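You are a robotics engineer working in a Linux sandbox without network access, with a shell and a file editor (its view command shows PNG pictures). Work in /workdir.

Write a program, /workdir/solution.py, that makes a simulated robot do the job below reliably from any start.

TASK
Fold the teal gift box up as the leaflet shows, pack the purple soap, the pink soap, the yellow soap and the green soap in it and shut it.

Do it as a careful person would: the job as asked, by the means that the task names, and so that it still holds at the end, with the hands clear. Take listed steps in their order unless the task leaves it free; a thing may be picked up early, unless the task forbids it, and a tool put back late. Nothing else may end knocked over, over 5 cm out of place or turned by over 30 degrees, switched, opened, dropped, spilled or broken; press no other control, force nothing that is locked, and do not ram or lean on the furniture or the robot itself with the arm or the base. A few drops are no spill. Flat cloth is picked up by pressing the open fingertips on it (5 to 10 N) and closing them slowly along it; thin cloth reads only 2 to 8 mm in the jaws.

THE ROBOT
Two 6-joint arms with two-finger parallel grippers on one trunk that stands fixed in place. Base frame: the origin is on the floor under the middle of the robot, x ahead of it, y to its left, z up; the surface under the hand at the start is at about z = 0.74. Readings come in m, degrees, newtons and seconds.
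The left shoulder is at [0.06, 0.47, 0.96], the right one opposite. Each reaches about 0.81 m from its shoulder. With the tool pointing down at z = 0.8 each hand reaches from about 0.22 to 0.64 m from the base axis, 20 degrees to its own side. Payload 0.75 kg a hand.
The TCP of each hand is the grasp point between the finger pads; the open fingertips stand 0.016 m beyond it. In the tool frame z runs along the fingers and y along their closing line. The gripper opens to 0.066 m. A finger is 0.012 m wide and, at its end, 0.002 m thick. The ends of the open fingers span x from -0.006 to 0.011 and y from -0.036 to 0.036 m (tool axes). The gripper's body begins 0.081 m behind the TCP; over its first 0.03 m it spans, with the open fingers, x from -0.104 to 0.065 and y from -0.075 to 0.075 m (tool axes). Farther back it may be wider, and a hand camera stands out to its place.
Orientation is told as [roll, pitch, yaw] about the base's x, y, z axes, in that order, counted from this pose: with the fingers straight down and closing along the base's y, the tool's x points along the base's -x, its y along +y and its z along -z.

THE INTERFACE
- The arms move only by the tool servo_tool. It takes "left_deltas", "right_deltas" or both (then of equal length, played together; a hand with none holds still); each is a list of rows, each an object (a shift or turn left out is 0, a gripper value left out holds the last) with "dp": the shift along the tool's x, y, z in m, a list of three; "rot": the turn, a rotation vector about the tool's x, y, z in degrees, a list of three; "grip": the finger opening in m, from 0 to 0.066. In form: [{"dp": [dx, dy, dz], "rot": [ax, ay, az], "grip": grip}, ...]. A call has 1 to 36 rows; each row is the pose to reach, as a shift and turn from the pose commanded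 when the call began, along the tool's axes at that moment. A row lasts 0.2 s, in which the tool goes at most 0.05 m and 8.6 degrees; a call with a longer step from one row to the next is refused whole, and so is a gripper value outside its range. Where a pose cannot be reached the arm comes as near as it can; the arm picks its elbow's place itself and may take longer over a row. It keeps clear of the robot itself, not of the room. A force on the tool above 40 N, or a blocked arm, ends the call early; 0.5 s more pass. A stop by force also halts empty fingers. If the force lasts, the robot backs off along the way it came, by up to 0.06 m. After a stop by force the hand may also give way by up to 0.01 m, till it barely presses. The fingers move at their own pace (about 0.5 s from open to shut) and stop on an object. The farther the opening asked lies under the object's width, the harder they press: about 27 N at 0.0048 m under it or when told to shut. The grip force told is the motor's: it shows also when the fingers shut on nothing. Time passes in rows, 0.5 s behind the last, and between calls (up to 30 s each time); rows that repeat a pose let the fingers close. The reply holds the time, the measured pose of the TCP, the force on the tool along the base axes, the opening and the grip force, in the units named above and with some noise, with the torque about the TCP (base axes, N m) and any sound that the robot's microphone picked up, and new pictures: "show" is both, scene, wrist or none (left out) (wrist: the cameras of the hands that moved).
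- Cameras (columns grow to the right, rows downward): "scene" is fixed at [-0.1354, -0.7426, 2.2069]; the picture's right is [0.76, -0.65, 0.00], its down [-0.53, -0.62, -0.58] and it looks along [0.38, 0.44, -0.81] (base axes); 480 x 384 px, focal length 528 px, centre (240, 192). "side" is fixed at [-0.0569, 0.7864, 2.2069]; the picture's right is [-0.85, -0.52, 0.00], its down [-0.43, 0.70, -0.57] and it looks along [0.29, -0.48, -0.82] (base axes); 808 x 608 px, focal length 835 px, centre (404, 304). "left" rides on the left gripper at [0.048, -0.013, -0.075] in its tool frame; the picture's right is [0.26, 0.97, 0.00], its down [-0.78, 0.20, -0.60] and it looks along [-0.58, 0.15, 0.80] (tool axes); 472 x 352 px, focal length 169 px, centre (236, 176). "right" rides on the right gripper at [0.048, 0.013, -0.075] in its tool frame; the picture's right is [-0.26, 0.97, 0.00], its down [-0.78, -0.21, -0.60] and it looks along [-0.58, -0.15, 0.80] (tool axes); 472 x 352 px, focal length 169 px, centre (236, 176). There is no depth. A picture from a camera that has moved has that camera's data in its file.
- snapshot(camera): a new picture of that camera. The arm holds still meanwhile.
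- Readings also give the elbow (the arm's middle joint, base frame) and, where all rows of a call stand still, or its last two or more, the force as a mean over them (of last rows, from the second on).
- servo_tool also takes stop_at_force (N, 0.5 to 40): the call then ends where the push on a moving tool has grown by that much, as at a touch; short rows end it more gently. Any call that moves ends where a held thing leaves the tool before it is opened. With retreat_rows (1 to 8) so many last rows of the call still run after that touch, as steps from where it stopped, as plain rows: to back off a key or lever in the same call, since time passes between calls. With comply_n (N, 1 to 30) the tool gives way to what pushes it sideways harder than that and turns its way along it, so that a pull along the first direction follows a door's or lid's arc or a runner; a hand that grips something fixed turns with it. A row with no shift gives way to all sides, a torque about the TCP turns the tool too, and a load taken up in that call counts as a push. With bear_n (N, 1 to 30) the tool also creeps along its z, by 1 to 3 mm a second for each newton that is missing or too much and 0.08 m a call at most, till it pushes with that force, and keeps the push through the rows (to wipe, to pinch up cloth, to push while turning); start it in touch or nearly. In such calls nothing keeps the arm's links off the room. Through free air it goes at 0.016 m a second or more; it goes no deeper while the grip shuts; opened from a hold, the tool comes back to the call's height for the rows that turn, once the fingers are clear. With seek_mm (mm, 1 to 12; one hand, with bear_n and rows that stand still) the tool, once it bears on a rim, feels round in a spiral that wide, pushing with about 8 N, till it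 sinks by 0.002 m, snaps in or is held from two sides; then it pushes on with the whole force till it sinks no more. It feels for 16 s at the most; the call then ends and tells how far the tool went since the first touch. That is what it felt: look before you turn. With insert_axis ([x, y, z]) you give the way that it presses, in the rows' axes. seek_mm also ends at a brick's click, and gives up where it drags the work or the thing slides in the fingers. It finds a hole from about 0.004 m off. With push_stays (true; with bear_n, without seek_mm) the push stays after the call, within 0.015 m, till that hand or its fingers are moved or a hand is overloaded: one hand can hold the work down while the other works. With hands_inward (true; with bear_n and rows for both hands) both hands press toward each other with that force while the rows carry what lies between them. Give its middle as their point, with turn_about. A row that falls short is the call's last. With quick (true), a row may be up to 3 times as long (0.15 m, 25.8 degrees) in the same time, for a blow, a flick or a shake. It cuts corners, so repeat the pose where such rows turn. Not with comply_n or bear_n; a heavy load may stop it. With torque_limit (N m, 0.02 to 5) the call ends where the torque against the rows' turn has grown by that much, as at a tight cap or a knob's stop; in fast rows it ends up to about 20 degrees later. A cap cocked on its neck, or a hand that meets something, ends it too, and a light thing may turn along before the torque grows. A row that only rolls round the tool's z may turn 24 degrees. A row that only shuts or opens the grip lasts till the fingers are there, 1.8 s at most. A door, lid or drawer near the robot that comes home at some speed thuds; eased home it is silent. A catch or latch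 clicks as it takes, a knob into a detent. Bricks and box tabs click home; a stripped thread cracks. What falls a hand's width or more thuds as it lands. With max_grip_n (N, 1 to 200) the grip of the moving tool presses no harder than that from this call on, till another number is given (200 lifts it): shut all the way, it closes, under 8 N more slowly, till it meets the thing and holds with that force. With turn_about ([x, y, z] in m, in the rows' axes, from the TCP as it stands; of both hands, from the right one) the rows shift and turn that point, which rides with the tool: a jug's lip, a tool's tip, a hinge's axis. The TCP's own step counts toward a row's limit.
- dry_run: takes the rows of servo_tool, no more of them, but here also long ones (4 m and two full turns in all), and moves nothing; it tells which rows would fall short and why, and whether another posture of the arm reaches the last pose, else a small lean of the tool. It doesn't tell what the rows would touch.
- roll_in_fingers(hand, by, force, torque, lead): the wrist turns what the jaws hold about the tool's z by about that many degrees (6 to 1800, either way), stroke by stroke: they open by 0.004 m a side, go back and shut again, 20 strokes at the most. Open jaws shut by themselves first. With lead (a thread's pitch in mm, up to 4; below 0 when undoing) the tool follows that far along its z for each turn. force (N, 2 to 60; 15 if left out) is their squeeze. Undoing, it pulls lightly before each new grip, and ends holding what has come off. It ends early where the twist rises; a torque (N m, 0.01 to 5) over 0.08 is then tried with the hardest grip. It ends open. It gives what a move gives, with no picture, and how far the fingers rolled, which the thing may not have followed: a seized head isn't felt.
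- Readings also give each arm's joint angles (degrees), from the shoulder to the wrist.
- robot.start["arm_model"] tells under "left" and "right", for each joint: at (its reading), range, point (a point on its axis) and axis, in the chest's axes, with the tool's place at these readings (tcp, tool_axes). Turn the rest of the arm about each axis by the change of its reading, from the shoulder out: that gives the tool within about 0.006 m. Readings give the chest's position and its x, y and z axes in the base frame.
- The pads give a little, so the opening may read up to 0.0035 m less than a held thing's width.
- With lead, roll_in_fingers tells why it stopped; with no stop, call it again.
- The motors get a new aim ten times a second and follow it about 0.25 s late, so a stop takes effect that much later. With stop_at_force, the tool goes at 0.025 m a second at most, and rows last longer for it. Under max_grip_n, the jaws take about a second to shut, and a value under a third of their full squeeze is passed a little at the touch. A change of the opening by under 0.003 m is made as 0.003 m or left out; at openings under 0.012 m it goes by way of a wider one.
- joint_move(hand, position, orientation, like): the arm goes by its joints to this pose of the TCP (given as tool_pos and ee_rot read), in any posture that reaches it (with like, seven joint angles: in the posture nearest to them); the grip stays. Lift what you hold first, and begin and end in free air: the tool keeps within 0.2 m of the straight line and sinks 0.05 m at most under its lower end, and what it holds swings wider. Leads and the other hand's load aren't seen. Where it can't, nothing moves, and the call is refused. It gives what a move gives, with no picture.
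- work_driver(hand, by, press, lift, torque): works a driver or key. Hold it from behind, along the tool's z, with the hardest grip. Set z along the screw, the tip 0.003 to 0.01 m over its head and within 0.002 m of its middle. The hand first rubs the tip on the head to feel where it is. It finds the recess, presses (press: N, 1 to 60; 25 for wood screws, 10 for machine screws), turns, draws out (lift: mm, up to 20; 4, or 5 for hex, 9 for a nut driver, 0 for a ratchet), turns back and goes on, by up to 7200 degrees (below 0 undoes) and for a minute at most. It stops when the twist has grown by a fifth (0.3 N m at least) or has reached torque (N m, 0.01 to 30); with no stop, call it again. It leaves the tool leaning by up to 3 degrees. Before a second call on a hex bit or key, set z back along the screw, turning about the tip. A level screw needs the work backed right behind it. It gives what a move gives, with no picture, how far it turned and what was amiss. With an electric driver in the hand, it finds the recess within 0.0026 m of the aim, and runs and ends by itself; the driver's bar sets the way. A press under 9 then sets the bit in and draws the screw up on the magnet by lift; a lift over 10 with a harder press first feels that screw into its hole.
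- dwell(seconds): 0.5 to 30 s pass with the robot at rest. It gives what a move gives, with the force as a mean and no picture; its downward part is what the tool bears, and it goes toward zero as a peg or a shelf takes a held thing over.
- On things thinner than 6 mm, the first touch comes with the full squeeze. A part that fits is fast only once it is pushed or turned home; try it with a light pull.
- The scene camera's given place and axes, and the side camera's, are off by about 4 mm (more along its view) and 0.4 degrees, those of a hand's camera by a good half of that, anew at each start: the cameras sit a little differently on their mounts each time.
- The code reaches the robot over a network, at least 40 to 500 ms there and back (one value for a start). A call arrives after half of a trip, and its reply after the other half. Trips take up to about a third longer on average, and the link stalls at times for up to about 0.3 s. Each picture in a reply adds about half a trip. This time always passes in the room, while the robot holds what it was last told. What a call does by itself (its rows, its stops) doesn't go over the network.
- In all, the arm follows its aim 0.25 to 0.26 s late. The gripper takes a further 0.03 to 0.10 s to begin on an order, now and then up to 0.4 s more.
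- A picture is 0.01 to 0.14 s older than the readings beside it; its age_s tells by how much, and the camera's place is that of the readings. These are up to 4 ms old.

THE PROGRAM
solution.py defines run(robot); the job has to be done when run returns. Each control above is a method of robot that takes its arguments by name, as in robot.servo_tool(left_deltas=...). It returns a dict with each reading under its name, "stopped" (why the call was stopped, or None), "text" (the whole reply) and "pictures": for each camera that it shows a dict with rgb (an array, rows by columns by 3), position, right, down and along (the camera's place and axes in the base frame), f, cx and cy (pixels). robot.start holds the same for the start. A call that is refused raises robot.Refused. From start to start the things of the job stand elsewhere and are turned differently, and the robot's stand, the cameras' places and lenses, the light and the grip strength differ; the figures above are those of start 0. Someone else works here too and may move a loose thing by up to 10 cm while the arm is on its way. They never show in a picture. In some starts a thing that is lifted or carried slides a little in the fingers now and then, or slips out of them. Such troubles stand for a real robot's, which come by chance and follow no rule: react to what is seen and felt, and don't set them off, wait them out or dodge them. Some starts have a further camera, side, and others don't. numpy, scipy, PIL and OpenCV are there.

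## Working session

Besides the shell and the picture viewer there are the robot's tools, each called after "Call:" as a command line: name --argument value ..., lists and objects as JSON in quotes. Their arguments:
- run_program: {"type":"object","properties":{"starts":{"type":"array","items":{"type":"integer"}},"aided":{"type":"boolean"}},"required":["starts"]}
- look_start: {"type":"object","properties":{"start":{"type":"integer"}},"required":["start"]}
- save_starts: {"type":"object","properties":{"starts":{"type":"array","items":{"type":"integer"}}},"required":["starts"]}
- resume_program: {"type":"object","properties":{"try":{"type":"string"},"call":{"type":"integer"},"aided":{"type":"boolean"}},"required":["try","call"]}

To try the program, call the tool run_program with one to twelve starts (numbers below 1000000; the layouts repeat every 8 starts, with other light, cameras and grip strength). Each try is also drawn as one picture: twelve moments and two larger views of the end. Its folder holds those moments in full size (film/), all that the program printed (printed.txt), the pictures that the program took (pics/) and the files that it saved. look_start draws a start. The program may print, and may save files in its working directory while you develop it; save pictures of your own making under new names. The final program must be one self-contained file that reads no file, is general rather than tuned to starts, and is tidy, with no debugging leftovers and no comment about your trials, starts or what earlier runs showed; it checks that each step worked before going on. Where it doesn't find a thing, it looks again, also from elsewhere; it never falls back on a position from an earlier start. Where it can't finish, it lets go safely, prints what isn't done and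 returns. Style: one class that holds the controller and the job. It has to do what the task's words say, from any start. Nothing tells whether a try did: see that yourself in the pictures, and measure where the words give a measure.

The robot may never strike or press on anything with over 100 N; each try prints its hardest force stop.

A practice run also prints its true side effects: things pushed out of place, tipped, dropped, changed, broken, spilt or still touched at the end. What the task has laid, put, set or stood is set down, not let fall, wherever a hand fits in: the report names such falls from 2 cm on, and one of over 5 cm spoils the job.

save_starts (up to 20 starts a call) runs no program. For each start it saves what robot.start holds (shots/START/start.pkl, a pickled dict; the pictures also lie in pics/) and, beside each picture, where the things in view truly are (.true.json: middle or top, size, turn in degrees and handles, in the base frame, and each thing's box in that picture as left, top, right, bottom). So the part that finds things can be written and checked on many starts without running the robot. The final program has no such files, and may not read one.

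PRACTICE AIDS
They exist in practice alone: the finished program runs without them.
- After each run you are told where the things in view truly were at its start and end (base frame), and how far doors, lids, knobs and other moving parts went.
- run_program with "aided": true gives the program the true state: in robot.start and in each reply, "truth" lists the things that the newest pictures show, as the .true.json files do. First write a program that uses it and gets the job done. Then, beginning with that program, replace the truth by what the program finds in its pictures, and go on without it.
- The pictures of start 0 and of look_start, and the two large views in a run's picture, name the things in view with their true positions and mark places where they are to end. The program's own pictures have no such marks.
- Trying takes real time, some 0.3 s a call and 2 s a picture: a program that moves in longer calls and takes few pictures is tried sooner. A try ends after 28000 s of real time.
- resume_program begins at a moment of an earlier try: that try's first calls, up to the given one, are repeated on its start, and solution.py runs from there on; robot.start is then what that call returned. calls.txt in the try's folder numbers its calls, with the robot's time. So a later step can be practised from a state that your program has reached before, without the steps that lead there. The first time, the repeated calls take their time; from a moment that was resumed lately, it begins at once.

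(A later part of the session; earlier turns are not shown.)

```bash
cd /workdir; cat dev/p1_arm.py
```

```text
class BoxPacker:
    def __init__(self, robot):
        self.robot = robot
        self.reading = robot.start
        self.fixed = tuple(camera for camera in robot.start["pictures"] if camera not in HANDS)  # the fixed cameras
        self.chain = {hand: self.load_chain(robot.start["arm_model"][hand]) for hand in HANDS}
        self.offset = {hand: np.zeros(6) for hand in HANDS}  # true minus read joint angles
        self.calibrated = dict(self.offset)  # the offsets as the survey found them
        self.mount = {hand: np.zeros(6) for hand in HANDS}  # hand camera's error on its mount
        self.gain = {}  # each camera's white balance
        self.grip = {hand: robot.start[hand + "_gripper_width"] for hand in HANDS}
        self.aim, self.command, self.heading, self.goal = {}, {}, {}, {}
        self.adrift = set()  # the hands whose commanded pose is known only roughly
        self.lag_data = {hand: [] for hand in HANDS}
        self.lag = {hand: self.fit_lag(hand) for hand in HANDS}
        for hand in HANDS:
            self.command[hand] = self.read_pose(hand)
            self.resync(hand)
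        self.box = np.array([0, 0, 0.74, 0.0])  # x, y, z of the floor panel's middle, and its yaw
        self.folds = dict.fromkeys(PANELS, 0.0)  # the creases' angles
        self.edge = None  # x of the table's front edge
        self.soaps = {}  # x, y, z, yaw where each was last seen
        self.carrier = None  # the hand that holds a soap

    # ---- arm kinematics ----

    def load_chain(self, model):
        used = [0, 1, 3, 4, 5, 6]
        chest = np.array(self.reading["chest position"])
        axis = np.array(model["axis"])[used]
        return {"at": np.array(model["at"])[used], "range": np.array(model["range"])[used],
                "point": np.array(model["point"])[used] + chest,
                "axis": axis / np.linalg.norm(axis, axis=1)[:, None],
                "tcp": np.array(model["tcp"]) + chest,
                "tool": Rotation.from_matrix(np.array(model["tool_axes"]).T).as_matrix()}

    def links(self, hand, joints):
        """TCP, tool axes, and a point and the axis of each joint."""
        chain = self.chain[hand]
        turns = from_vector(chain["axis"] * np.radians(joints - chain["at"])[:, None])
        rotation, shift, points, axes = np.eye(3), np.zeros(3), [], []
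        for point, axis, local in zip(chain["point"], chain["axis"], turns):
            points.append(rotation @ point + shift)
            axes.append(rotation @ axis)
            shift = rotation @ (point - local @ point) + shift
            rotation = rotation @ local
        return rotation @ chain["tcp"] + shift, rotation @ chain["tool"], np.array(points), np.array(axes)

    def solve_joints(self, hand, position, rotation, seed):
        """Joint angles near the seed for a TCP pose, and whether the arm can take them."""
        joints = np.array(seed, float)
        for _ in range(60):
            at, tool, points, axes = self.links(hand, joints)
            error = np.r_[position - at, to_vector(rotation @ tool.T)]
            if np.abs(error).max() < 1e-5:
                break
            jacobian = np.vstack([np.cross(axes, at - points).T, axes.T])
            step = np.degrees(np.linalg.solve(jacobian.T @ jacobian + 1e-6 * np.eye(6), jacobian.T @ error))
            joints += step * min(1.0, 15.0 / np.abs(step).max())
        low, high = self.chain[hand]["range"].T
        inside = np.all(joints > low + 3) and np.all(joints < high - 3) and joints[2] > 20
        return joints, bool(inside and np.abs(error).max() < 1e-3)

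    def read_pose(self, hand):
        rotation = Rotation.from_euler("xyz", self.reading[hand + "_ee_rot"], degrees=True).as_matrix()
        return np.array(self.reading[hand + "_tool_pos"]), rotation @ DOWN

    def read_joints(self, hand):
        coarse = np.array(self.reading[hand + "_joint angles"])[[0, 1, 3, 4, 5, 6]]
        return self.solve_joints(hand, *self.read_pose(hand), coarse)[0]

    def true_pose(self, hand, joints=None):
        joints = self.read_joints(hand) if joints is None else joints
        return self.links(hand, joints + self.offset[hand])[:2]

    # ---- soft joints: sag and friction are learned and fed forward ----

    def lag_terms(self, hand, joints, heading):
        """Per joint: its gravity load, the way it last moved, and a constant."""
        at, tool, points, axes = self.links(hand, joints)
        masses = [(1, 0.8, 0.3 * points[1] + 0.7 * points[2]), (2, 0.32, 0.4 * points[2] + 0.6 * points[3]),
                  (3, 0.41, 0.3 * points[3] + 0.7 * points[4]), (4, 0.12, 0.5 * (points[4] + points[5])),
                  (5, 0.75, at + tool @ [-0.012, 0, -0.105])]
        load = np.zeros(6)
        for last, mass, centre in masses:
            arm = np.cross(centre - points[:last + 1], -9.81 * mass * Z)
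            load[:last + 1] += (arm * axes[:last + 1]).sum(1)
        return np.stack([load, -heading, np.ones(6)], 1)

    def fit_lag(self, hand):
        prior = np.array([[0, 0.1, 0], [0.14, 0.75, 0], [0.11, 0.4, 0], [0, 0.15, 0], [0, 0.15, 0], [0, 0.15, 0]])
        spread = np.array([[0.01, 0.1, 0.2], [0.05, 0.3, 0.5], [0.05, 0.2, 0.3],
                           [0.2, 0.1, 0.2], [0.2, 0.1, 0.2], [0.01, 0.1, 0.2]])
        fitted = []
        for j in range(6):
            rows = [terms[j] / 0.15 for terms, _ in self.lag_data[hand][-25:]]
            values = [lag[j] / 0.15 for _, lag in self.lag_data[hand][-25:]]
            rows += list(np.diag(1 / spread[j]))
            values += list(prior[j] / spread[j])
            fitted.append(np.linalg.lstsq(np.array(rows), np.array(values), rcond=None)[0])
        return np.array(fitted)

    def resync(self, hand):
        """Go on from the measured pose."""
        self.aim[hand], self.heading[hand] = self.read_joints(hand), np.zeros(6)
        self.rebase(hand)

    def set_adrift(self, hand):
        """Take the measured pose for the commanded one, which the robot has changed."""
        self.command[hand] = self.read_pose(hand)
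        self.adrift.add(hand)

    def command_for(self, hand, joints, give=0.0):
        """The pose to command so that the joints come to these angles."""
        lag = (self.lag_terms(hand, joints, self.heading[hand]) * self.lag[hand]).sum(1)
        return self.links(hand, joints + give - lag)[:2]

    def call(self, control, **arguments):
        try:
            reply = getattr(self.robot, control)(**arguments)
        except self.robot.Refused as refusal:
            for hand in HANDS:
                self.resync(hand)
            raise Trouble("the robot refused a move: %s" % refusal) from refusal
        if control not in ("snapshot", "dry_run"):
            self.reading = reply
        return reply

    def rows(self, hand, poses):
        origin, axes = self.command[hand]
        return [{"dp": (axes.T @ (position - origin)).tolist(),
                 "rot": np.degrees(to_vector(axes.T @ rotation)).tolist(),
                 "grip": float(np.clip(grip, 0, OPEN))} for position, rotation, grip in poses]

    def clear_of_body(self, hand, poses):
        """The poses, moved ahead as far as the arm needs to keep off the robot's body."""
        for _ in range(4):
            if min(position[0] for position, _, _ in poses) > NEAR_BODY:
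                break
            text = self.call("dry_run", **{hand + "_deltas": self.rows(hand, poses)})["text"]
            short = re.search(r"robot's body; short by ([\d.]+) m", text)
            if not short:
                break
            poses = [(position + min(float(short.group(1)) + 0.001, 0.004) * X, *rest) for position, *rest in poses]
        return poses

    def play(self, tracks, hold=1, show="none", free=False, **options):
        """Run both hands' lists of (read joint angles, grip, the joints' give), one row each."""
        commands = {}
        for hand, track in tracks.items():
            commands[hand] = []
            for joints, grip, give in track:
                self.heading[hand] = np.clip(self.heading[hand] + (joints - self.aim[hand]) / 0.08, -1, 1)
                self.aim[hand], self.grip[hand] = joints, grip
                commands[hand].append((*self.command_for(hand, joints, give), grip))
            commands[hand] += commands[hand][-1:] * hold
        count, first = len(next(iter(commands.values()))), 0
        while first < count:
            parts = {hand: self.clear_of_body(hand, poses[first:first + 36]) for hand, poses in commands.items()}
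            rows = {hand + "_deltas": self.rows(hand, poses) for hand, poses in parts.items()}
            reply = self.call("servo_tool", show=show if first + 36 >= count else "none", **rows, **options)
            if not reply["stopped"] and "out of reach" not in reply["text"]:
                first += 36
                self.command.update({hand: poses[-1][:2] for hand, poses in parts.items()})
                continue
            for hand in HANDS if reply["stopped"] else list(commands):
                commands.setdefault(hand, [(*self.command[hand], self.grip[hand])] * count)
                self.set_adrift(hand)
            if "left the tool" not in str(reply["stopped"]):
                for hand in commands:
                    self.resync(hand)
                raise Trouble("the arm was " + (reply["stopped"] or "led out of reach"))
            first = min(first + int(re.search(r"row (\d+)", reply["stopped"]).group(1)), count - 1)
        if free:
            for hand in tracks:
                self.learn_lag(hand)
        return reply

    def learn_lag(self, hand):
        """Learn from a hand at rest in free air how it trails its command; after a stop, where that command is."""
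        joints = self.read_joints(hand)
        lag = joints - self.solve_joints(hand, *self.command[hand], joints)[0]
        if hand in self.adrift:
            self.command[hand] = self.command_for(hand, joints)
            self.adrift.remove(hand)
        elif np.abs(lag).max() < 4:
            self.lag_data[hand].append((self.lag_terms(hand, joints, self.heading[hand]), lag))
            self.lag[hand] = self.fit_lag(hand)

    def give(self, hand, joints, force):
        """By how much the joints give when the fingertips push with this force."""
        at, tool, points, axes = self.links(hand, joints)
        return np.cross(axes, at + tool @ TIP - points) @ force / STIFFNESS

    def tilt_and_roll(self, hand, start, goal):
        """The turn between two goals as a tilt and a roll, taken the way round that the wrist allows."""
        change = start[1].T @ goal[1]
        axis = np.cross(Z, change[:, 2])
        tilt = axis * np.arccos(np.clip(change[2, 2], -1, 1)) / (np.linalg.norm(axis) + 1e-12)
        roll = to_vector(from_vector(-tilt) @ change)[2]
        if abs(roll) > 1:
            joints = self.solve_joints(hand, goal[0], start[1] @ from_vector(tilt), start[4])[0]
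            sense = np.sign(self.links(hand, joints)[3][5] @ goal[1][:, 2])
            if abs(joints[5] + sense * np.degrees(roll)) > 180:
                roll -= np.sign(roll) * 2 * np.pi
        return tilt, roll * Z

    def follow(self, paths, step=0.025, swing=5.5, **options):
        """Lead the hands in step through lists of goals (true TCP position, rotation, grip, push)."""
        length = max(len(path) for path in paths.values())
        last = {hand: self.goal[hand] for hand in paths}
        tracks = {hand: [] for hand in paths}
        for index in range(length):
            goals = {hand: path[min(index, len(path) - 1)] for hand, path in paths.items()}
            tips = {hand: [goal[0] + goal[1] @ TIP for goal in (last[hand], goals[hand])] for hand in paths}
            turns = {hand: self.tilt_and_roll(hand, last[hand], goals[hand]) for hand in paths}
            count = 1 + int(max(max(np.linalg.norm(tips[hand][1] - tips[hand][0]) / step,
                                    np.degrees(np.linalg.norm(sum(turns[hand]))) / swing,
                                    np.linalg.norm(goals[hand][3] - last[hand][3]) / 2.1) for hand in paths))
            for hand, (position, rotation, grip, push) in goals.items():
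                _, from_rotation, from_grip, from_push, joints = last[hand]
                grip = from_grip if grip is None else grip
                for part in np.arange(1, count + 1) / count:
                    axes = from_rotation @ from_vector(turns[hand][0] * part) @ from_vector(turns[hand][1] * part)
                    tip = tips[hand][0] + (tips[hand][1] - tips[hand][0]) * part
                    joints, possible = self.solve_joints(hand, tip - axes @ TIP, axes, joints)
                    if not possible:
                        raise Trouble("the %s hand cannot reach %s" % (hand, np.round(position, 3)))
                    give = self.give(hand, joints, from_push + (push - from_push) * part)
                    tracks[hand].append((joints - self.offset[hand], from_grip + (grip - from_grip) * part, give))
                last[hand] = (position, rotation, grip, push, joints)
        self.goal.update(last)
        return self.play(tracks, **options)

    def steer(self, paths, limit, **options):
        """Follow the paths goal by goal, and push up to limit harder where a soft waist joint gave way."""
        extra = {hand: np.zeros(3) for hand in paths}
        for goals in zip(*paths.values()):
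            self.follow({hand: [(*goal[:3], goal[3] + extra[hand])] for hand, goal in zip(paths, goals)}, **options)
            for hand in paths:
                at, tool, points, axes = self.links(hand, self.aim[hand])
                lever = np.cross(axes[0], at + tool @ TIP - points[0])
                torque = (self.aim[hand] - self.read_joints(hand))[0] * STIFFNESS[0]
                force = extra[hand] + torque * lever / (lever @ lever)
                extra[hand] = force * min(1.0, limit / (np.linalg.norm(force) + 1e-9))
            self.report("steer")

    def rebase(self, hand):
        """Take the joints' present aim as the goal to go on from."""
        joints = self.aim[hand] + self.offset[hand]
        self.goal[hand] = (*self.links(hand, joints)[:2], self.grip[hand], np.zeros(3), joints)

    # ---- poses in the box frame, given for the left hand and mirrored for the right ----

    def box_frame(self, frame=None):
        frame = self.box if frame is None else frame
        return turn(Z, frame[3]), frame[:3]

    def pose(self, hand, tip, yaw=-90.0, lean=0.0, toward=90.0, grip=None, finger=0, push=(0, 0, 0), frame=None):
        """The goal that puts the fingertips' middle (or finger +1 or -1) at tip. The tool
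        is turned by yaw, then its wrist leans by lean toward that compass direction."""
        mirror = np.diag([1.0, SIGN[hand], 1.0])
        rotation = turn(turn(Z, toward) @ Y, lean) @ turn(Z, yaw) @ DOWN
        width = self.grip[hand] if grip is None else grip
        position = np.asarray(tip, float) - rotation @ (TIP + finger * width / 2 * Y)
        axes, origin = self.box_frame(frame)
        return origin + axes @ mirror @ position, axes @ mirror @ rotation @ mirror, grip, axes @ mirror @ push

    def tip(self, hand, finger=0):
        """Where the fingertips are now, in that hand's (mirrored) box frame."""
        position, rotation = self.true_pose(hand)
        width = self.reading[hand + "_gripper_width"]
        point = position + rotation @ (TIP + SIGN[hand] * finger * width / 2 * Y)
        axes, origin = self.box_frame()
        return axes.T @ (point - origin) * [1, SIGN[hand], 1]

    def stands_at(self, place):
        return np.all(np.abs(self.box - place) < [0.02, 0.02, 1, 6])

    def rim_points(self):
        """Points round every panel of the box as it stands."""
        rotations, shifts = placed_panels(self.box, self.folds)
        return np.einsum("nij,nj->ni", rotations[RIMS[0]], RIMS[1]) + shifts[RIMS[0]]

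    def headroom(self):
        """A height over the table that clears the box."""
        return max(self.rim_points()[:, 2].max() - self.box[2] + 0.028, 0.07)

    def raised(self, goal, height=None):
        """The goal without push, lifted till both open fingertips are that high over the table."""
        position, rotation, grip = goal[:3]
        lowest = (position + rotation @ TIP)[2] - abs(rotation[2, 1]) * OPEN / 2 - self.box[2]
        height = self.headroom() if height is None else height
        return position + max(height - lowest, 0) * Z, rotation, grip, np.zeros(3)

    def eased(self, hand):
        """The hand's present goal without its push."""
        return (*self.goal[hand][:3], np.zeros(3))

    def travel(self, goals, height=None, **options):
        """Bring the hands to these goals by way of that height."""
        paths = {hand: [self.raised(self.goal[hand], height), self.raised(goal, height), goal]
                 for hand, goal in goals.items()}
        return self.follow(paths, free=True, **options)

    def both(self, goals, **options):
        """Lead both hands through the goals that a function gives for a hand."""
        return self.follow({hand: goals(hand) for hand in HANDS}, **options)

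    def wait(self, seconds):
        self.call("dwell", seconds=seconds)

    def width(self, hand):
        return self.reading[hand + "_gripper_width"]

    def grasp(self, hands, force, least, most):
        """Shut the fingers with that force on something whose thickness lies between least and most."""
        shut = {hand: [(*self.goal[hand][:2], 0.0, self.goal[hand][3])] for hand in hands}
        self.follow(shut, hold=5, max_grip_n=force)
        self.check_grip(hands, least, most)

    def check_grip(self, hands, least, most):
        for hand in hands:
            if not least < self.width(hand) < most:
                raise Trouble("the %s hand holds %.1f mm" % (hand, 1000 * self.width(hand)))

    def release(self, hands, width):
        self.follow({hand: [(*self.goal[hand][:2], width, np.zeros(3))] for hand in hands}, hold=2)

    def back_off(self):
        """Set down what is carried, ease off, open the fingers and draw both hands back the way that they point."""
        def draw(hand, shift, grip=None, **options):
            position, rotation = self.true_pose(hand)
            with suppress(Trouble):
                self.follow({hand: [(position + shift, rotation, grip, np.zeros(3))]}, step=0.01, **options)
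        if self.carrier and self.width(self.carrier) > 0.012:
            draw(self.carrier, (0.008 - self.tip(self.carrier)[2]) * Z, stop_at_force=12)
        self.carrier = None
        for hand in HANDS:
            draw(hand, 0.0, min(self.width(hand) + 0.025, OPEN), hold=2)
        for hand in HANDS:
            draw(hand, -0.04 * self.goal[hand][1][:, 2])

    def reaches(self, hand, goal):
        return self.solve_joints(hand, goal[0], goal[1], self.goal[hand][4])[1]

    def table(self):
        """The robot's own frame, at the table's height."""
        return self.box * [0, 0, 1, 0]

    def over_box(self, hand):
        """The pose from which the hand's camera sees the whole box."""
        return self.pose(hand, (0.38, 0.165, 0.17), -90, 35, grip=OPEN, frame=self.table())

    def over_middle(self, hand):
        """The pose from which the hand's camera looks straight down into the box."""
        return self.pose(hand, (0.38, 0.1, 0.15), 0, 0, grip=OPEN, frame=self.table())

    def over_side(self, hand):
        """The pose from which the hand's camera sees its side of the table."""
        return self.pose(hand, (0.42, 0.33, 0.19), -90, 15, grip=OPEN, frame=self.table())

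    def rise_to(self, pose):
        """Lift the hands over everything and take them to that pose."""
        height = self.headroom() + 0.03
        self.both(lambda hand: [self.eased(hand), self.raised(self.goal[hand], height), pose(hand)], hold=2, free=True)
```

```bash
cd /workdir; sed -n 1,330p dev/p4_fold.py
```

```text
    # ---- folding the tray ----

    def hold_down(self, hand, spot, force=10.0, yaw=-90, lean=25, height=None, frame=None):
        """Pin the card to the table with the fingertips."""
        def at(z, push=0):
            return self.pose(hand, (*spot, z), yaw, lean, grip=0.05, push=(0, 0, -push), frame=frame)
        self.travel({hand: at(0.02)}, height)
        self.follow({hand: [at(0.004), at(0.004, force)]})

    def shift_box(self, x, short=0.006, over=0.006):
        """Take the box between the outer fingers of both hands and slide it, square to the robot,
        to that distance from the table's edge, unless it is there within these margins."""
        def at(hand, z, squeeze=0.0, down=0.0, touch=True, frame=None):
            side = np.radians(self.folds[hand + " side"])
            y = 0.1129 + (max(0.04 * np.cos(side) - 0.01 * np.sin(side), 0) if touch else 0.04 * np.cos(side) + 0.008)
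            if self.folds[hand + " side"] > 10:
                z, down = z + 0.005, 0.0
            return self.pose(hand, (along, y, z), 0, 10, 90, 0.05, 1, (0, -squeeze, -down), frame)
        along = 0.03 if self.folds["left side"] < 45 else 0.0
        target = np.array([self.edge + x, 0, self.box[2], 0])
        aim = target.copy()
        for attempt in range(5):
            error = self.box - target
            if -short < error[0] < over and abs(error[1]) < 0.025 and abs(error[3]) < 3:
                return
            aim -= np.clip(error, -0.008, 0.008) * [attempt > 0, 0, 0, 0]
            self.approach(lambda: {hand: at(hand, 0.02, touch=False) for hand in HANDS})
            self.both(lambda hand: [at(hand, 0.001, touch=False), at(hand, 0, 0, 1.5, touch=False),
                                    at(hand, 0, 0, 1), at(hand, 0, 3, 1)], step=0.008)
            self.both(lambda hand: [at(hand, 0, 3, 1, frame=frame) for frame in np.linspace(self.box, aim, 4)],
                      step=0.015, hold=2)
            self.box = aim.copy()
            self.both(lambda hand: [at(hand, 0), at(hand, 0.005, touch=False), at(hand, 0.05, touch=False)])
            self.inspect()
        raise Trouble("the box does not slide to its place")

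    def scoop(self, hand, x, y, z, toward=90, push=(0, 0, 0), frame=None):
        """The goal that puts the lower finger of the open, leaning hand there, pad up."""
        return self.pose(hand, (x, y, z), toward - 90, 45, toward, OPEN, 1, push, frame)

    def edge_scoop(self, hand, x, y, z, eased=0.0, ahead=0.0):
        """A scoop that fits between the table's edge and the robot's body; fully eased it is a plain one."""
        return self.pose(hand, (x, y, z), -15 + 12 * eased, 35 + 10 * eased, 60 + 27 * eased, OPEN, 1, (ahead, 0, 0))

    def off_edge(self, hand, y, gap):
        """The x in the hand's box frame that, at this y, lies that far off the table's edge."""
        return self.edge - gap - self.box[0] + SIGN[hand] * y * np.sin(np.radians(self.box[3]))

    def flap_arc(self, hand, x, crease, radii, angles, force=0.0, frame=None):
        """Goals that lead the lower fingertip round a crease along x, behind the flap."""
        goals = []
        for radius, angle in np.broadcast(radii, angles):
            sin, cos = np.sin(np.radians(angle)), np.cos(np.radians(angle))
            push = force * np.array([0, -sin, cos])
            goals.append(self.scoop(hand, x, crease + radius * cos + 0.003 * sin,
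                                    max(0.004, CARD / 2 + radius * sin - 0.003 * cos), 90, push, frame))
        return goals

    def start_side(self, hand):
        """Bend a side up a little by its front ear, which hangs over the table's edge."""
        def at(y, z):
            return self.edge_scoop(hand, self.off_edge(hand, y, 0.028), y, z)
        self.shift_box(0.043, 0.005, 0.006)
        self.approach(lambda: {hand: at(0.167, 0.01)})
        self.hold_down(OTHER[hand], (-0.005, 0.0))
        self.follow({hand: [at(0.165, -0.008), at(0.143, -0.008), at(0.137, 0.008), at(0.131, 0.022)]}, step=0.005)
        self.wait(2)
        self.report("side started")
        self.follow({hand: [at(0.14, 0.005), at(0.17, 0.005)]}, step=0.01)

    def fold_side(self, hand):
        """Get under a started side and bend it far over, from where it springs back nearly upright."""
        def arc(angles, force=0.0):
            return self.flap_arc(hand, 0, 0.1114, 0.03, angles, force)
        self.shift_box(0.05, 0.012, 0.1)
        self.approach(lambda: {hand: self.scoop(hand, 0, 0.167, 0.015)})
        self.hold_down(OTHER[hand], (0, 0))
        self.follow({hand: [self.scoop(hand, 0, 0.163, 0.004)] + arc(range(10, 101, 10), 2.5)}, step=0.01)
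        self.steer({hand: arc((112, 122, 128, 130), 2.5)}, 2, step=0.01)
        self.wait(10)
        self.report("side over")
        self.follow({hand: arc(range(120, 49, -10)) + [self.scoop(hand, 0, 0.155, 0.03)]}, step=0.01)

    def fold_ears(self, ears):
        """Take one hand's front ear and the other's back ear by their faces and swing them in."""
        def at(hand, angle, side=85, grip=None):
            end = -1 if "front" in ears[hand] else 1
            name = ears[hand].replace(hand, "left")
            rotation, shift = panel_poses({"left side": side, name: angle})[name]
            tip = rotation @ [end * 0.0937, 0.1284, CARD / 2] + shift
            lean = np.interp(angle, [50, 90, 130, 145], [0, 18, 18, 12])
            return self.pose(hand, tip, (end - 1) * 90 - end * angle, lean, 90 + end * (90 - angle), grip)
        self.shift_box(0.086, 0.012, 0.03)
        start = {hand: max(self.folds[ears[hand]], 0) for hand in HANDS}
        self.approach(lambda: {hand: at(hand, start[hand], 72, 0.042) for hand in HANDS})
        self.both(lambda hand: [at(hand, start[hand], 80, 0.02)])
        self.grasp(HANDS, 200, 0.0008, 0.005)
        self.both(lambda hand: [at(hand, angle) for angle in np.linspace(start[hand] + 10, 145, 14)], step=0.01)
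        self.wait(8)
        self.report("ear over")
        self.check_grip(HANDS, 0.0008, 0.005)
        self.both(lambda hand: [at(hand, angle, 80) for angle in range(135, 84, -10)], step=0.01)
        self.release(HANDS, 0.016)

    def raise_front(self, hand):
        """Lift the front wall, which hangs over the table's edge, from its side."""
        def at(angle, y):
            sin, cos = np.sin(np.radians(angle)), np.cos(np.radians(angle))
            return self.edge_scoop(hand, -0.0592 - radius * cos - 0.009 * sin, y, 0.053 * sin - 0.009 * cos,
                                   min(angle / 90, 1), 1.5 * sin ** 3)
        self.shift_box(0.086)
        radius = -0.0592 - self.off_edge(hand, 0.11, 0.031)
        self.approach(lambda: {hand: self.edge_scoop(hand, -0.0592 - radius, 0.13, 0.01)})
        self.hold_down(OTHER[hand], (0.025, 0.0), 15, yaw=90, lean=30)
        self.follow({hand: [at(0, 0.128), at(0, 0.1), at(10, 0.094)]}, step=0.005, hold=0)
        self.follow({hand: [at(angle, 0.094) for angle in range(20, 101, 10)]}, step=0.01)
        self.wait(10)
        self.report("front up")
        self.follow({hand: [at(angle, 0.094) for angle in range(90, 29, -10)]
                     + [at(30, 0.135), self.edge_scoop(hand, -0.09, 0.16, 0.03)]}, step=0.01)

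    def roll_front(self, hand):
        """Roll the inner wall over with the far finger. The other hand holds its side: upright, the side
        stops the front wall; leaning out, it props the ridge with its ear, so that the inner crease bends."""
        def side(y, z, out, grip, push=0):
            return self.pose(other, (0.025, y, z), 0, *polar(10, out), grip, push=(0, 0, -push))

        def at(x, z, grip, back, ahead=0.0, down=0.0):
            return self.pose(hand, (x, 0.053, z), -90, *polar(-back, 18), grip, 1, (ahead, 0, -down))
        other = OTHER[hand]
        curled = self.folds["top"] + self.folds["inner"] > 45
        entry = BEHIND_CURL if curled else BEHIND_WALL
        self.shift_box(0.143, 0.015, 0.02)
        self.approach(lambda: {other: side(0.116, 0.008, 0, 0.042)}, 0.08)
        self.follow({other: [side(0.112, 0.007, 1.5, 0.012)]})
        self.grasp([other], 200, 0.0008, 0.005)
        self.follow({other: [side(0.112, 0.005, 1.5, 0, 12)]})
        self.folds[other + " side"] = 88
        self.travel({hand: at(*entry[0])}, 0.09)
        self.follow({hand: [at(*goal) for goal in entry[1:]]}, step=0.004, swing=3)
        for tight in (0.004 * curled, 0.004):
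            for out, x, z, grip, *rest in ROLL:
                self.follow({hand: [at(x - tight, z, grip - 2 * tight, *rest)],
                             other: [side(0.112, 0.005, out, 0, 12)]}, step=0.003, swing=3)
                self.report("roll")
            with suppress(Trouble):
                self.grasp([hand], 200, 0.006, 0.012)
                break
        self.check_grip([hand], 0.006, 0.012)
        self.folds.update(front=90, top=58, inner=121)
        self.report("squeezed")

    def press_top(self, hand):
        """Bear on the ridge of the rolled wall with the shut fingers, a little under the arm's force limit."""
        def at(z, down=0.0):
            return self.pose(hand, (-0.0515, 0.07, z), 0, 27, 48, 0, push=(0, 0, -down))
        self.approach(lambda: {hand: at(0.058)}, 0.06)
        down = 10.0
        for _ in range(4):
            self.follow({hand: [at(0.042, down)]}, step=0.003, hold=3)
            self.report("press", down, self.reading[hand + "_contact_force"], self.tip(hand))
            missing = 34 - np.linalg.norm(self.reading[hand + "_contact_force"])
            if missing < 2.5:
                break
            down += min(0.7 * missing, 8)
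        self.wait(4)
        self.report("pressed")

    def lock_front(self, hand):
        """Roll the front wall over the ears and press its tabs home, while
        the pinching hand drags the inner wall down."""
        other = OTHER[hand]
        self.roll_front(hand)
        self.follow({other: [self.eased(other)]})
        self.release([other], 0.03)
        self.grasp([hand], 10, 0.006, 0.012)
        self.press_top(other)
        for down in (10, 15, 19):
            self.follow({hand: [(*self.goal[hand][:3], -down * Z)]}, hold=8)
            self.report("dragged")
        self.wait(3)
        self.release([hand], 0.02)
        self.report("released")
        self.folds.update(top=85, inner=95)
        self.press_top(hand)

    # ---- folding the lid ----

    def pinch(self, hand, grip=None, frame=None):
        """The goal that has the front wall between the fingers."""
        return self.pose(hand, (-0.056, 0.045, 0.014), -90, 18, grip=grip, frame=frame)

    def take_tray(self, hand, x, y, yaw):
        """Grip the front wall and slide the box to that place."""
        self.approach(lambda: {hand: self.pinch(hand, 0.04)})
        self.grasp([hand], 200, 0.006, 0.014)
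        start, self.box = self.box, np.array([x, y, self.box[2], yaw])
        self.follow({hand: [self.pinch(hand, frame=frame) for frame in np.linspace(start, self.box, 7)]}, step=0.012)
        self.check_grip([hand], 0.006, 0.014)

    def move_tray(self, x, y, yaw):
        """Slide the tray to that place, unless it stands there."""
        for _ in range(4):
            if self.stands_at([x, y, 0, yaw]):
                return
            self.take_tray("left", x, y, yaw)
            self.release(["left"], 0.035)
            self.inspect()
        raise Trouble("the box does not slide to its place")

    def get_under(self, hand, outside, inside):
        """Tip the tray with the other hand, which holds it, and slide a finger under the lid.
        Two functions give the finger's goals."""
        other = OTHER[hand]
        self.approach(lambda: {hand: outside()}, 0.07)
        axes, origin = self.box_frame()
        position, rotation = self.goal[other][:2]
        pivot, tip = origin - 0.0607 * axes[:, 0], turn(axes[:, 1], -10)
        self.follow({other: [(pivot + tip @ (position - pivot), tip @ rotation, None, np.zeros(3))]}, swing=3)
        self.report("tipped")
        self.follow({hand: [inside()]}, step=0.012)
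        self.follow({other: [(position, rotation, None, -3 * Z)]}, swing=3)
        self.release([other], 0.035)

    def sideways(self):
        """The frame, square to the robot, of the box that stands with its lid to the right."""
        return self.box + [0, 0, 0, 90]

    def fold_flap(self, hand, name, angle):
        """Bend a flap of the lid over to that angle, from which it springs back."""
        def frame():
            return self.sideways() if name == "tuck" else self.box

        def arc(angles, force=0.0):
            radii = np.interp(angles, [60, 110], [0.028, 0.023])
            return self.flap_arc(hand, along, crease, radii, angles, force, frame())

        def beyond(distance, z):
            return self.scoop(hand, along, crease + distance, z, frame=frame())
        other = OTHER[hand]
        if name == "tuck":
            self.take_tray(other, self.edge + 0.135, 0.085, -90)
            along, crease, spot, extra = -0.04, 0.2087, (0.04, -0.145), 3
        else:
            self.take_tray(other, self.edge + 0.1, SIGN[other] * 0.05, 0)
            along, crease, spot, extra = 0.162, 0.107, (0.14, 0.0), 1
        self.get_under(hand, lambda: beyond(0.05, 0.006), lambda: beyond(0.018, 0.005))
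        self.hold_down(other, spot, 15, height=0.09, frame=frame())
        self.report("held")
        self.follow({hand: arc(np.linspace(30, angle - 30, 9), 2.5)}, step=0.01)
        self.steer({hand: arc(angle - np.array([25, 12, 4, 0]), 2.5)}, extra, step=0.01)
        self.wait(10)
        self.report("flap over")
        self.follow({hand: arc(angle * np.linspace(1, 0.5, 7)) + [beyond(0.025, 0.05)]}, step=0.01)

    def raise_back(self):
        """Lift the lid by its end till the back wall stands against the ears."""
        def at(y, z):
            return self.scoop("right", -0.035, y, z, frame=self.sideways())

        def arc(angles):
            return self.flap_arc("right", -0.035, 0.0592, 0.128, angles, 0.8, self.sideways())
        self.take_tray("left", self.edge + 0.135, 0.085, -90)
        self.get_under("right", lambda: at(0.242, 0.006), lambda: at(0.187, 0.006))
        self.hold_down("left", (0.04, 0.012), 12, yaw=90, frame=self.sideways())
        self.follow({"right": arc(range(10, 101, 10))}, step=0.012)
        self.wait(10)
        self.report("back up")
        self.folds["back"] = 45
        self.follow({"right": arc(range(90, 39, -10)) + [at(0.21, 0.1)]}, step=0.012)

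    def shut_lid(self):
        """The right hand brings the lid down. The left one straddles the front wall, and its inner
        finger keeps the tuck steep till the tuck's edge is down behind the wall."""
        def on_lid(back, lid, away=0.0):
            lid = 53 if bent else lid
            reach = np.interp(lid, [8, 25, 40, 53], [0.095, 0.075, 0.062, 0.052])
            lean = np.interp(lid, [8, 25, 40, 53], [50, 48, 45, 47])
            rotation, shift = panel_poses({"back": back, "lid": lid})["lid"]
            x, _, z = rotation @ [0.1003 + reach, 0, -0.003] + shift
            force = rotation[:, 2] * 0.1 / reach * (away == 0)
            return self.pose("right", (0, x + away, z), 0, lean, 90, OPEN, -1, (0, force[0], force[2]), self.sideways())

        def on_back(lean, ahead, down):
            return self.pose("right", (0, 0.0625, 0.03), 0, lean, 90, OPEN, 1, (0, -ahead, -down), self.sideways())

        def on_front(y, z, lean=25, grip=0.033, ahead=0.0):
            return self.pose("left", (0, y, z), 0, lean, 90, grip, 1, (0, -ahead, 0), self.sideways())

        def guide(*steps):
            self.steer({"left": [on_front(0.0635, 0.021, lean, grip, 1.2) for lean, grip, _, _ in steps],
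                        "right": [on_back(lean, 1.2, down) for _, _, lean, down in steps]},
                       2, step=0.008, max_grip_n=10)
        self.move_tray(self.edge + 0.115, 0.03, -90)
        bent = self.folds["lid"] > 22
        back = self.folds["back"] + self.folds["lid"] - 53 * bent
        self.approach(lambda: {"left": on_front(0.074, 0.02, 35, 0), "right": on_lid(back - 5, 0, 0.04)})
        self.follow({"left": [on_front(0.064, 0.02, 35, 0)]})
        self.follow({"right": [on_lid(back, 0), on_lid(65, 8), on_lid(88, 12)]}, step=0.008)
        self.steer({"right": [on_lid(90, lid) for lid in (25, 40, 53)],
                    "left": [on_front(0.064, 0.02, 35, 0)] * 3}, 3, step=0.008)
        self.follow({"left": [on_front(0.085, 0.025, 35, 0), on_front(0.111, 0.051)],
                     "right": [on_back(40, 0, 2)]}, step=0.01)
        self.report("ready")
        self.folds.update(back=90, lid=53)
        self.look()
        self.steer({"left": [on_front(0.091, 0.048), on_front(0.079, 0.042, ahead=1.2),
                             on_front(0.069, 0.036, ahead=1.2)],
                    "right": [on_back(40, ahead, 2) for ahead in (0, 1, 1.2)]}, 2, step=0.008)
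        guide((26, 0.031, 38, 2), (29, 0.028, 32, 3), (33, 0.024, 26, 3.5), (37, 0.021, 21, 4), (38, 0.021, 19, 5))
        for _ in range(2):
            if self.tip("right", -1)[2] > 0.059:
                guide((38, 0.028, 19, 5), (38, 0.021, 19, 7))
        if self.tip("right", -1)[2] > 0.064:
            raise Trouble("the lid does not come down")
        self.report("guide", self.width("left"), self.tip("left", -1), self.tip("right", -1))
        # The left jaws may have clamped the wall: they open a little before they leave.
        for y, z, ahead in (*np.linspace((0.068, 0.0175, 1.2), (0.079, 0.0445, 0), 5), (0.133, 0.059, 0)):
            self.follow({"left": [on_front(y, z, 38, 0.027, ahead)], "right": [on_back(19, 0, 5)]}, step=0.008)
            self.report("w")
        self.report("left out")
        self.follow({"right": [on_back(16, 0, 5), on_back(12, 0, 7)]}, step=0.008)
        self.wait(3)
        self.report("pressed")

    def press_lid(self):
        """Press down a lid that stands ajar with its tuck inside."""
        def at(z, down=0.0):
            return self.pose("left", (0, 0, z), 0, 15, 90, 0, push=(0, 0, -down), frame=self.sideways())
```

```bash
cd /workdir; sed -n 330,620p dev/p4_fold.py
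```

```text
            return self.pose("left", (0, 0, z), 0, 15, 90, 0, push=(0, 0, -down), frame=self.sideways())
        self.approach(lambda: {"left": at(0.07)})
        self.follow({"left": [at(0.052), at(0.041, 7)]}, step=0.004)
        self.wait(3)
        self.report("pressed")

    def settled_lid(self):
        """The angle of back wall and lid together, once the card has had time to spring back."""
        self.attempt(self.rise_to, self.over_box)
        self.wait(15)
        self.inspect(SHUT, SPRUNG, {name: self.folds[name] for name in SHUT})
        return self.folds["back"] + self.folds["lid"]

    # ---- the soaps ----

    def in_box_frame(self, place):
        axes, origin = self.box_frame()
        return (axes.T @ (place[:3] - origin))[:2]

    def over_floor(self, x, y):
        """The place at the height of the tray's floor that has this x and y in the box frame."""
        axes, origin = self.box_frame()
        return np.r_[origin + axes @ [x, y, CARD], self.box[3]]

    def in_tray(self, place, margin=0.0):
        return np.all(np.abs(self.in_box_frame(place)) - margin < [0.06, 0.117])

    def by_wall(self, place):
        """Whether a soap at a place in the tray leaves a finger no room beside it."""
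        return self.in_tray(place) and abs(self.in_box_frame(place)[1]) > 0.081

    def by_lid(self, place):
        """Whether a place outside the tray is so near it that a hand there would sweep its raised lid."""
        x, y = self.in_box_frame(place)
        near = abs(y) < np.interp(x, [0.02, 0.06], [0.155, 0.205])
        return near and self.folds["back"] > 20 and not self.in_tray(place)

    def in_the_way(self, name, margin=0.0):
        """Whether a soap reaches by more than the margin into the room that the folding needs."""
        x, y, _, yaw = self.soaps[name]
        return abs(y) - np.abs(turn(Z, yaw)[1]) @ SOAP / 2 < CLEAR - margin

    def drag_soap(self, hand, place):
        """Press on a soap and draw it toward the middle: it leaves a wall, and falls flat if it stood on its edge."""
        def at(y, z):
            return self.pose(hand, (0, y, z), 0, 5, 180, 0, frame=place)
        self.travel({hand: at(0, 0.046)}, 0.06)
        self.follow({hand: [at(0, 0.046)] * 14 + [at(-0.03, 0.046)]}, step=0.003, hold=2, bear_n=3)
        self.report("dragged")
        self.set_adrift(hand)
        self.resync(hand)
        self.follow({hand: [self.raised(self.goal[hand], 0.07)]}, hold=2, free=True)

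    def take_soap(self, name):
        """Look at a soap from close by and grip it. Gives the hand, and a function that
        makes its goal with the soap that high over some frame."""
        def at(frame, height, grip=None, back=0.0):
            return self.pose(hand, (-back, 0, 0.007 + height), 0, lean, 180, grip, frame=frame)
        hand = "left" if self.soaps[name][1] > 0 else "right"
        for _ in range(3):
            last = self.soaps[name]
            for lean, skew in GRASPS:
                soap = last + [0, 0, 0, skew]
                if all(self.reaches(hand, at(soap + [0.01, 0, 0, 0], height)) for height in (0, 0.07)):
                    break
            self.travel({hand: at(soap, 0.06, OPEN, (lean - 15) / 1000)}, 0.07, hold=2)
            if not self.find_soap(name, [self.shot(hand)]):
                raise Trouble("the %s soap is not where it was" % name)
            if self.by_lid(self.soaps[name]):
                raise Trouble("the %s soap lies too near the lid" % name)
            if self.by_wall(self.soaps[name]):
                x, y = self.in_box_frame(self.soaps[name])
                self.drag_soap(hand, self.over_floor(x, SIGN[hand] * min(abs(y) - 0.004, 0.099)))
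                raise Trouble("the %s soap lay against the wall" % name)
            moved = (self.soaps[name] - last + 90) % 180 - 90
            if np.all(np.abs(moved) < [0.02, 0.02, 1, 15]):
                break
        soap, inside = soap + moved, self.in_tray(self.soaps[name])
        opening = 0.048 if inside else OPEN if skew else 0.06
        self.follow({hand: [at(soap, 0.03, opening), at(soap, CARD * inside)]}, step=0.01, hold=2)
        self.grasp([hand], 15, 0.012, 0.045)
        self.carrier = hand
        return hand, at

    def lift_soap(self, hand):
        """Lift the held soap as little as clears the other soaps or, at the tray, its wall; gives the height."""
        height = 0.05 if self.in_tray(self.true_pose(hand)[0], 0.03) else 0.025
        self.follow({hand: [self.raised(self.goal[hand], 0.007 + height)]}, step=0.015)
        return height

    def set_down(self, hand, goal):
        self.check_grip([hand], 0.012, 0.045)
        self.follow({hand: [goal]}, step=0.006, hold=2)
        self.carrier = None
        self.release([hand], self.width(hand) + 0.007)
        self.follow({hand: [self.eased(hand), self.raised(self.goal[hand], 0.07)]})

    def lay_aside(self, name, hand, at):
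        """Take the held soap to the nearest free place beside the room that the folding needs."""
        def rank(place):
            taken = (self.by_lid(place) or np.linalg.norm(rims - place[:2], axis=1).min() < 0.06
                     or np.linalg.norm(others - place[:2], axis=1).min() < 0.085)
            return taken, np.linalg.norm(place[:2] - here)
        here, rims = self.true_pose(hand)[0][:2], self.rim_points()[:, :2]
        others = np.array([place[:2] for other, place in self.soaps.items() if other != name])
        place = min((np.array([x, SIGN[hand] * y, self.box[2], 0]) for x in self.edge + np.arange(0.07, 0.33, 0.02)
                     for y in CLEAR + np.arange(0.04, 0.2, 0.02)), key=rank)
        self.follow({hand: [at(place, self.lift_soap(hand))]}, step=0.015)
        on_edge = self.width(hand) < FLAT
        self.set_down(hand, at(place, -0.001))
        if on_edge:
            self.drag_soap(hand, place)

    def park_soap(self, name):
        """Move a soap out of the way; if the lid is too near it, the tray is first slid aside."""
        if self.by_lid(self.soaps[name]):
            y = self.soaps[name][1]
            self.move_tray(self.edge + 0.105, np.clip(y - np.copysign(0.235, y), -0.12, 0.12), 0)
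        self.lay_aside(name, *self.take_soap(name))

    def clear_table(self):
        """Find the soaps and move those that lie in the way."""
        for _ in range(8):
            self.find_soaps(list(SOAP_HUES))
            names = [name for name in SOAP_HUES if self.in_the_way(name)]
            if not names:
                self.inspect()
                return
            self.attempt(self.park_soap, names[0])
        raise Trouble("the soaps cannot be moved out of the way")

    def carry_in(self, hand, at, slot):
        """Carry the held soap low to the tray's side, lift it over the wall and lay it in that slot."""
        by_box = partial(self.over_floor, 0.004)
        self.check_grip([hand], FLAT, 0.045)
        self.lift_soap(hand)
        if not self.in_tray(self.true_pose(hand)[0], 0.03):
            self.follow({hand: [at(by_box(SIGN[hand] * 0.21), 0.023)]}, step=0.015, hold=2)
            self.check_grip([hand], 0.012, 0.045)
            last = self.box
            self.look()
            if not self.stands_at(last):
                raise Trouble("the box has moved")
            self.follow({hand: [at(by_box(SIGN[hand] * 0.16), height) for height in (0.023, 0.048)]}, step=0.015)
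        self.follow({hand: [at(by_box(slot), 0.048)]}, step=0.015)
        self.set_down(hand, at(by_box(slot), -0.001))
        self.report("packed")

    def pack_soap(self, name, slot):
        """Take a soap to its slot or, where that goes wrong, back to a free place on the table."""
        hand, at = self.take_soap(name)
        try:
            self.carry_in(hand, at, slot)
        except Trouble:
            if self.carrier and self.width(hand) > 0.012:
                self.lay_aside(name, hand, at)
            raise

    def filled_slots(self, laid):
        """Find every soap, in the tray first if it was fetched; gives the one that was laid in each filled slot."""
        shots, filled = [self.shot(hand) for hand in HANDS], {}
        outside = [name for name in SOAP_HUES
                   if not (name in laid and self.find_soap(name, shots, True) and self.in_tray(self.soaps[name]))]
        if outside:
            self.find_soaps(outside)
            self.rise_to(self.over_box)
        for name in set(laid) - set(outside):
            x, y = self.in_box_frame(self.soaps[name])
            slot = SLOTS[np.argmin(np.abs(y - SLOTS))]
            skew = (self.soaps[name][3] - self.box[3] + 90) % 180 - 90
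            if np.all(np.abs([x - 0.004, y - slot, skew]) < laid[name] * np.array([0.018, 0.013, 25])):
                filled[slot] = name
        return filled

    def pack(self):
        """Lay the soaps in a row, from the tray's middle outward, till all are seen in their slots."""
        laid = {}  # for each soap that was fetched, how often running it was set down as planned
        for rounds_left in range(16, -1, -1):
            self.move_tray(self.edge + 0.105, 0, 0)
            filled = self.filled_slots(laid)
            self.report("filled", filled)
            name = next((name for name in SOAP_HUES if name not in filled.values()), None)
            if name is None or not rounds_left:
                break
            if not self.by_lid(self.soaps[name]):
                slot = max((slot for slot in SLOTS if slot not in filled), key=lambda y: y * self.soaps[name][1] > 0)
                laid[name] = laid.get(name, 0) + 1 if self.attempt(self.pack_soap, name, slot) else 0
                self.inspect()
            if not laid.get(name) and self.by_lid(self.soaps[name]):
                self.attempt(self.park_soap, name)
                self.inspect()
        for name, place in self.soaps.items():
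            if not self.in_tray(place):
                raise Trouble("the %s soap is not in the box" % name)

    # ---- the job ----

    def attempt(self, step, *arguments):
        """Try a step, and back off if it goes wrong; tells whether it ran through."""
        try:
            step(*arguments)
            return True
        except Trouble as trouble:
            print("%s: %s" % (step.__name__.replace("_", " "), trouble))
            self.back_off()
            return False

    def fold(self, creases, step, *arguments):
        """Repeat a step till it is seen to have worked. For each crease that it moves,
        creases holds the angle to expect and the least that will do."""
        def short():
            return [name for name, (_, least) in creases.items() if self.folds[name] < least]
        wanted = {name: angle for name, (angle, _) in creases.items()}
        for _ in range(4):
            before = {name: self.folds[name] for name in wanted}
            halfway = {name: (before[name] + wanted[name]) / 2 for name in wanted}
            guesses = (wanted, before, halfway) if self.attempt(step, *arguments) else (before, halfway, wanted)
            shots = self.inspect(*guesses)
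            self.report_second(shots, guesses, short())
            if short():
                self.attempt(self.look_closer, shots, guesses)
            if any(self.find_soap(name, shots) and self.in_the_way(name, 0.02) for name in SOAP_HUES):
                self.attempt(self.clear_table)
            if not short():
                return
        raise Trouble("the %s does not stay folded" % short()[0])

    def prepare(self):
        if not any(self.attempt(self.survey) for _ in range(3)):
            raise Trouble("the flat box is not found")
        self.clear_table()

    def fold_sides(self):
        for hand in HANDS:
            self.fold({hand + " side": (20, 12), hand + " front ear": (6, ANY)}, self.start_side, hand)
        for hand in HANDS:
            self.fold({hand + " side": (76, 64)}, self.fold_side, hand)

    def fold_all_ears(self):
        for ears in (("left front ear", "right back ear"), ("left back ear", "right front ear")):
            self.fold(dict.fromkeys(ears, (85, 60)), self.fold_ears, dict(zip(HANDS, ears)))

    def fold_front(self):
        self.fold({"front": (40, 26)}, self.raise_front, "left")

    def lock(self):
        creases = {"front": (90, 78), **dict.fromkeys(("top", "inner", "left side", "right side"), (90, ANY))}
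        self.fold(creases, self.lock_front, "left")
        self.folds.update(dict.fromkeys(creases, 90))

    def fold_flaps(self):
        for hand in HANDS:
            self.fold({hand + " wing": (98, 90)}, self.fold_flap, hand, hand + " wing", 161)
        self.fold({"tuck": (66, 42)}, self.fold_flap, "right", "tuck", 124)

    def fold_back(self):
        self.fold({"back": (45, 30)}, self.raise_back)

    def shut(self):
        for _ in range(5):
            self.attempt(self.shut_lid)
            angle = self.settled_lid()
            if 145 < angle <= 175:
                self.attempt(self.press_lid)
                angle = self.settled_lid()
            if angle > 170:
                return
        raise Trouble("the lid does not stay shut")

    def stages(self):
        return (("find the box and the soaps", self.prepare), ("fold the sides up", self.fold_sides),
                ("fold the ears in", self.fold_all_ears), ("fold the front wall up", self.fold_front),
                ("roll the inner wall over", self.lock), ("fold the lid's flaps", self.fold_flaps),
                ("fold the back wall up", self.fold_back), ("pack the soaps", self.pack), ("shut the lid", self.shut))

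    def work(self):
        stages = self.stages()
        for number, (_, stage) in enumerate(stages):
            try:
                stage()
            except Trouble as trouble:
                print("Giving up: %s. Not done: %s." % (trouble, ", ".join(name for name, _ in stages[number:])))
                self.back_off()
                self.attempt(self.rise_to, self.over_box)
                return
        print("The box is folded, packed and shut.")
```

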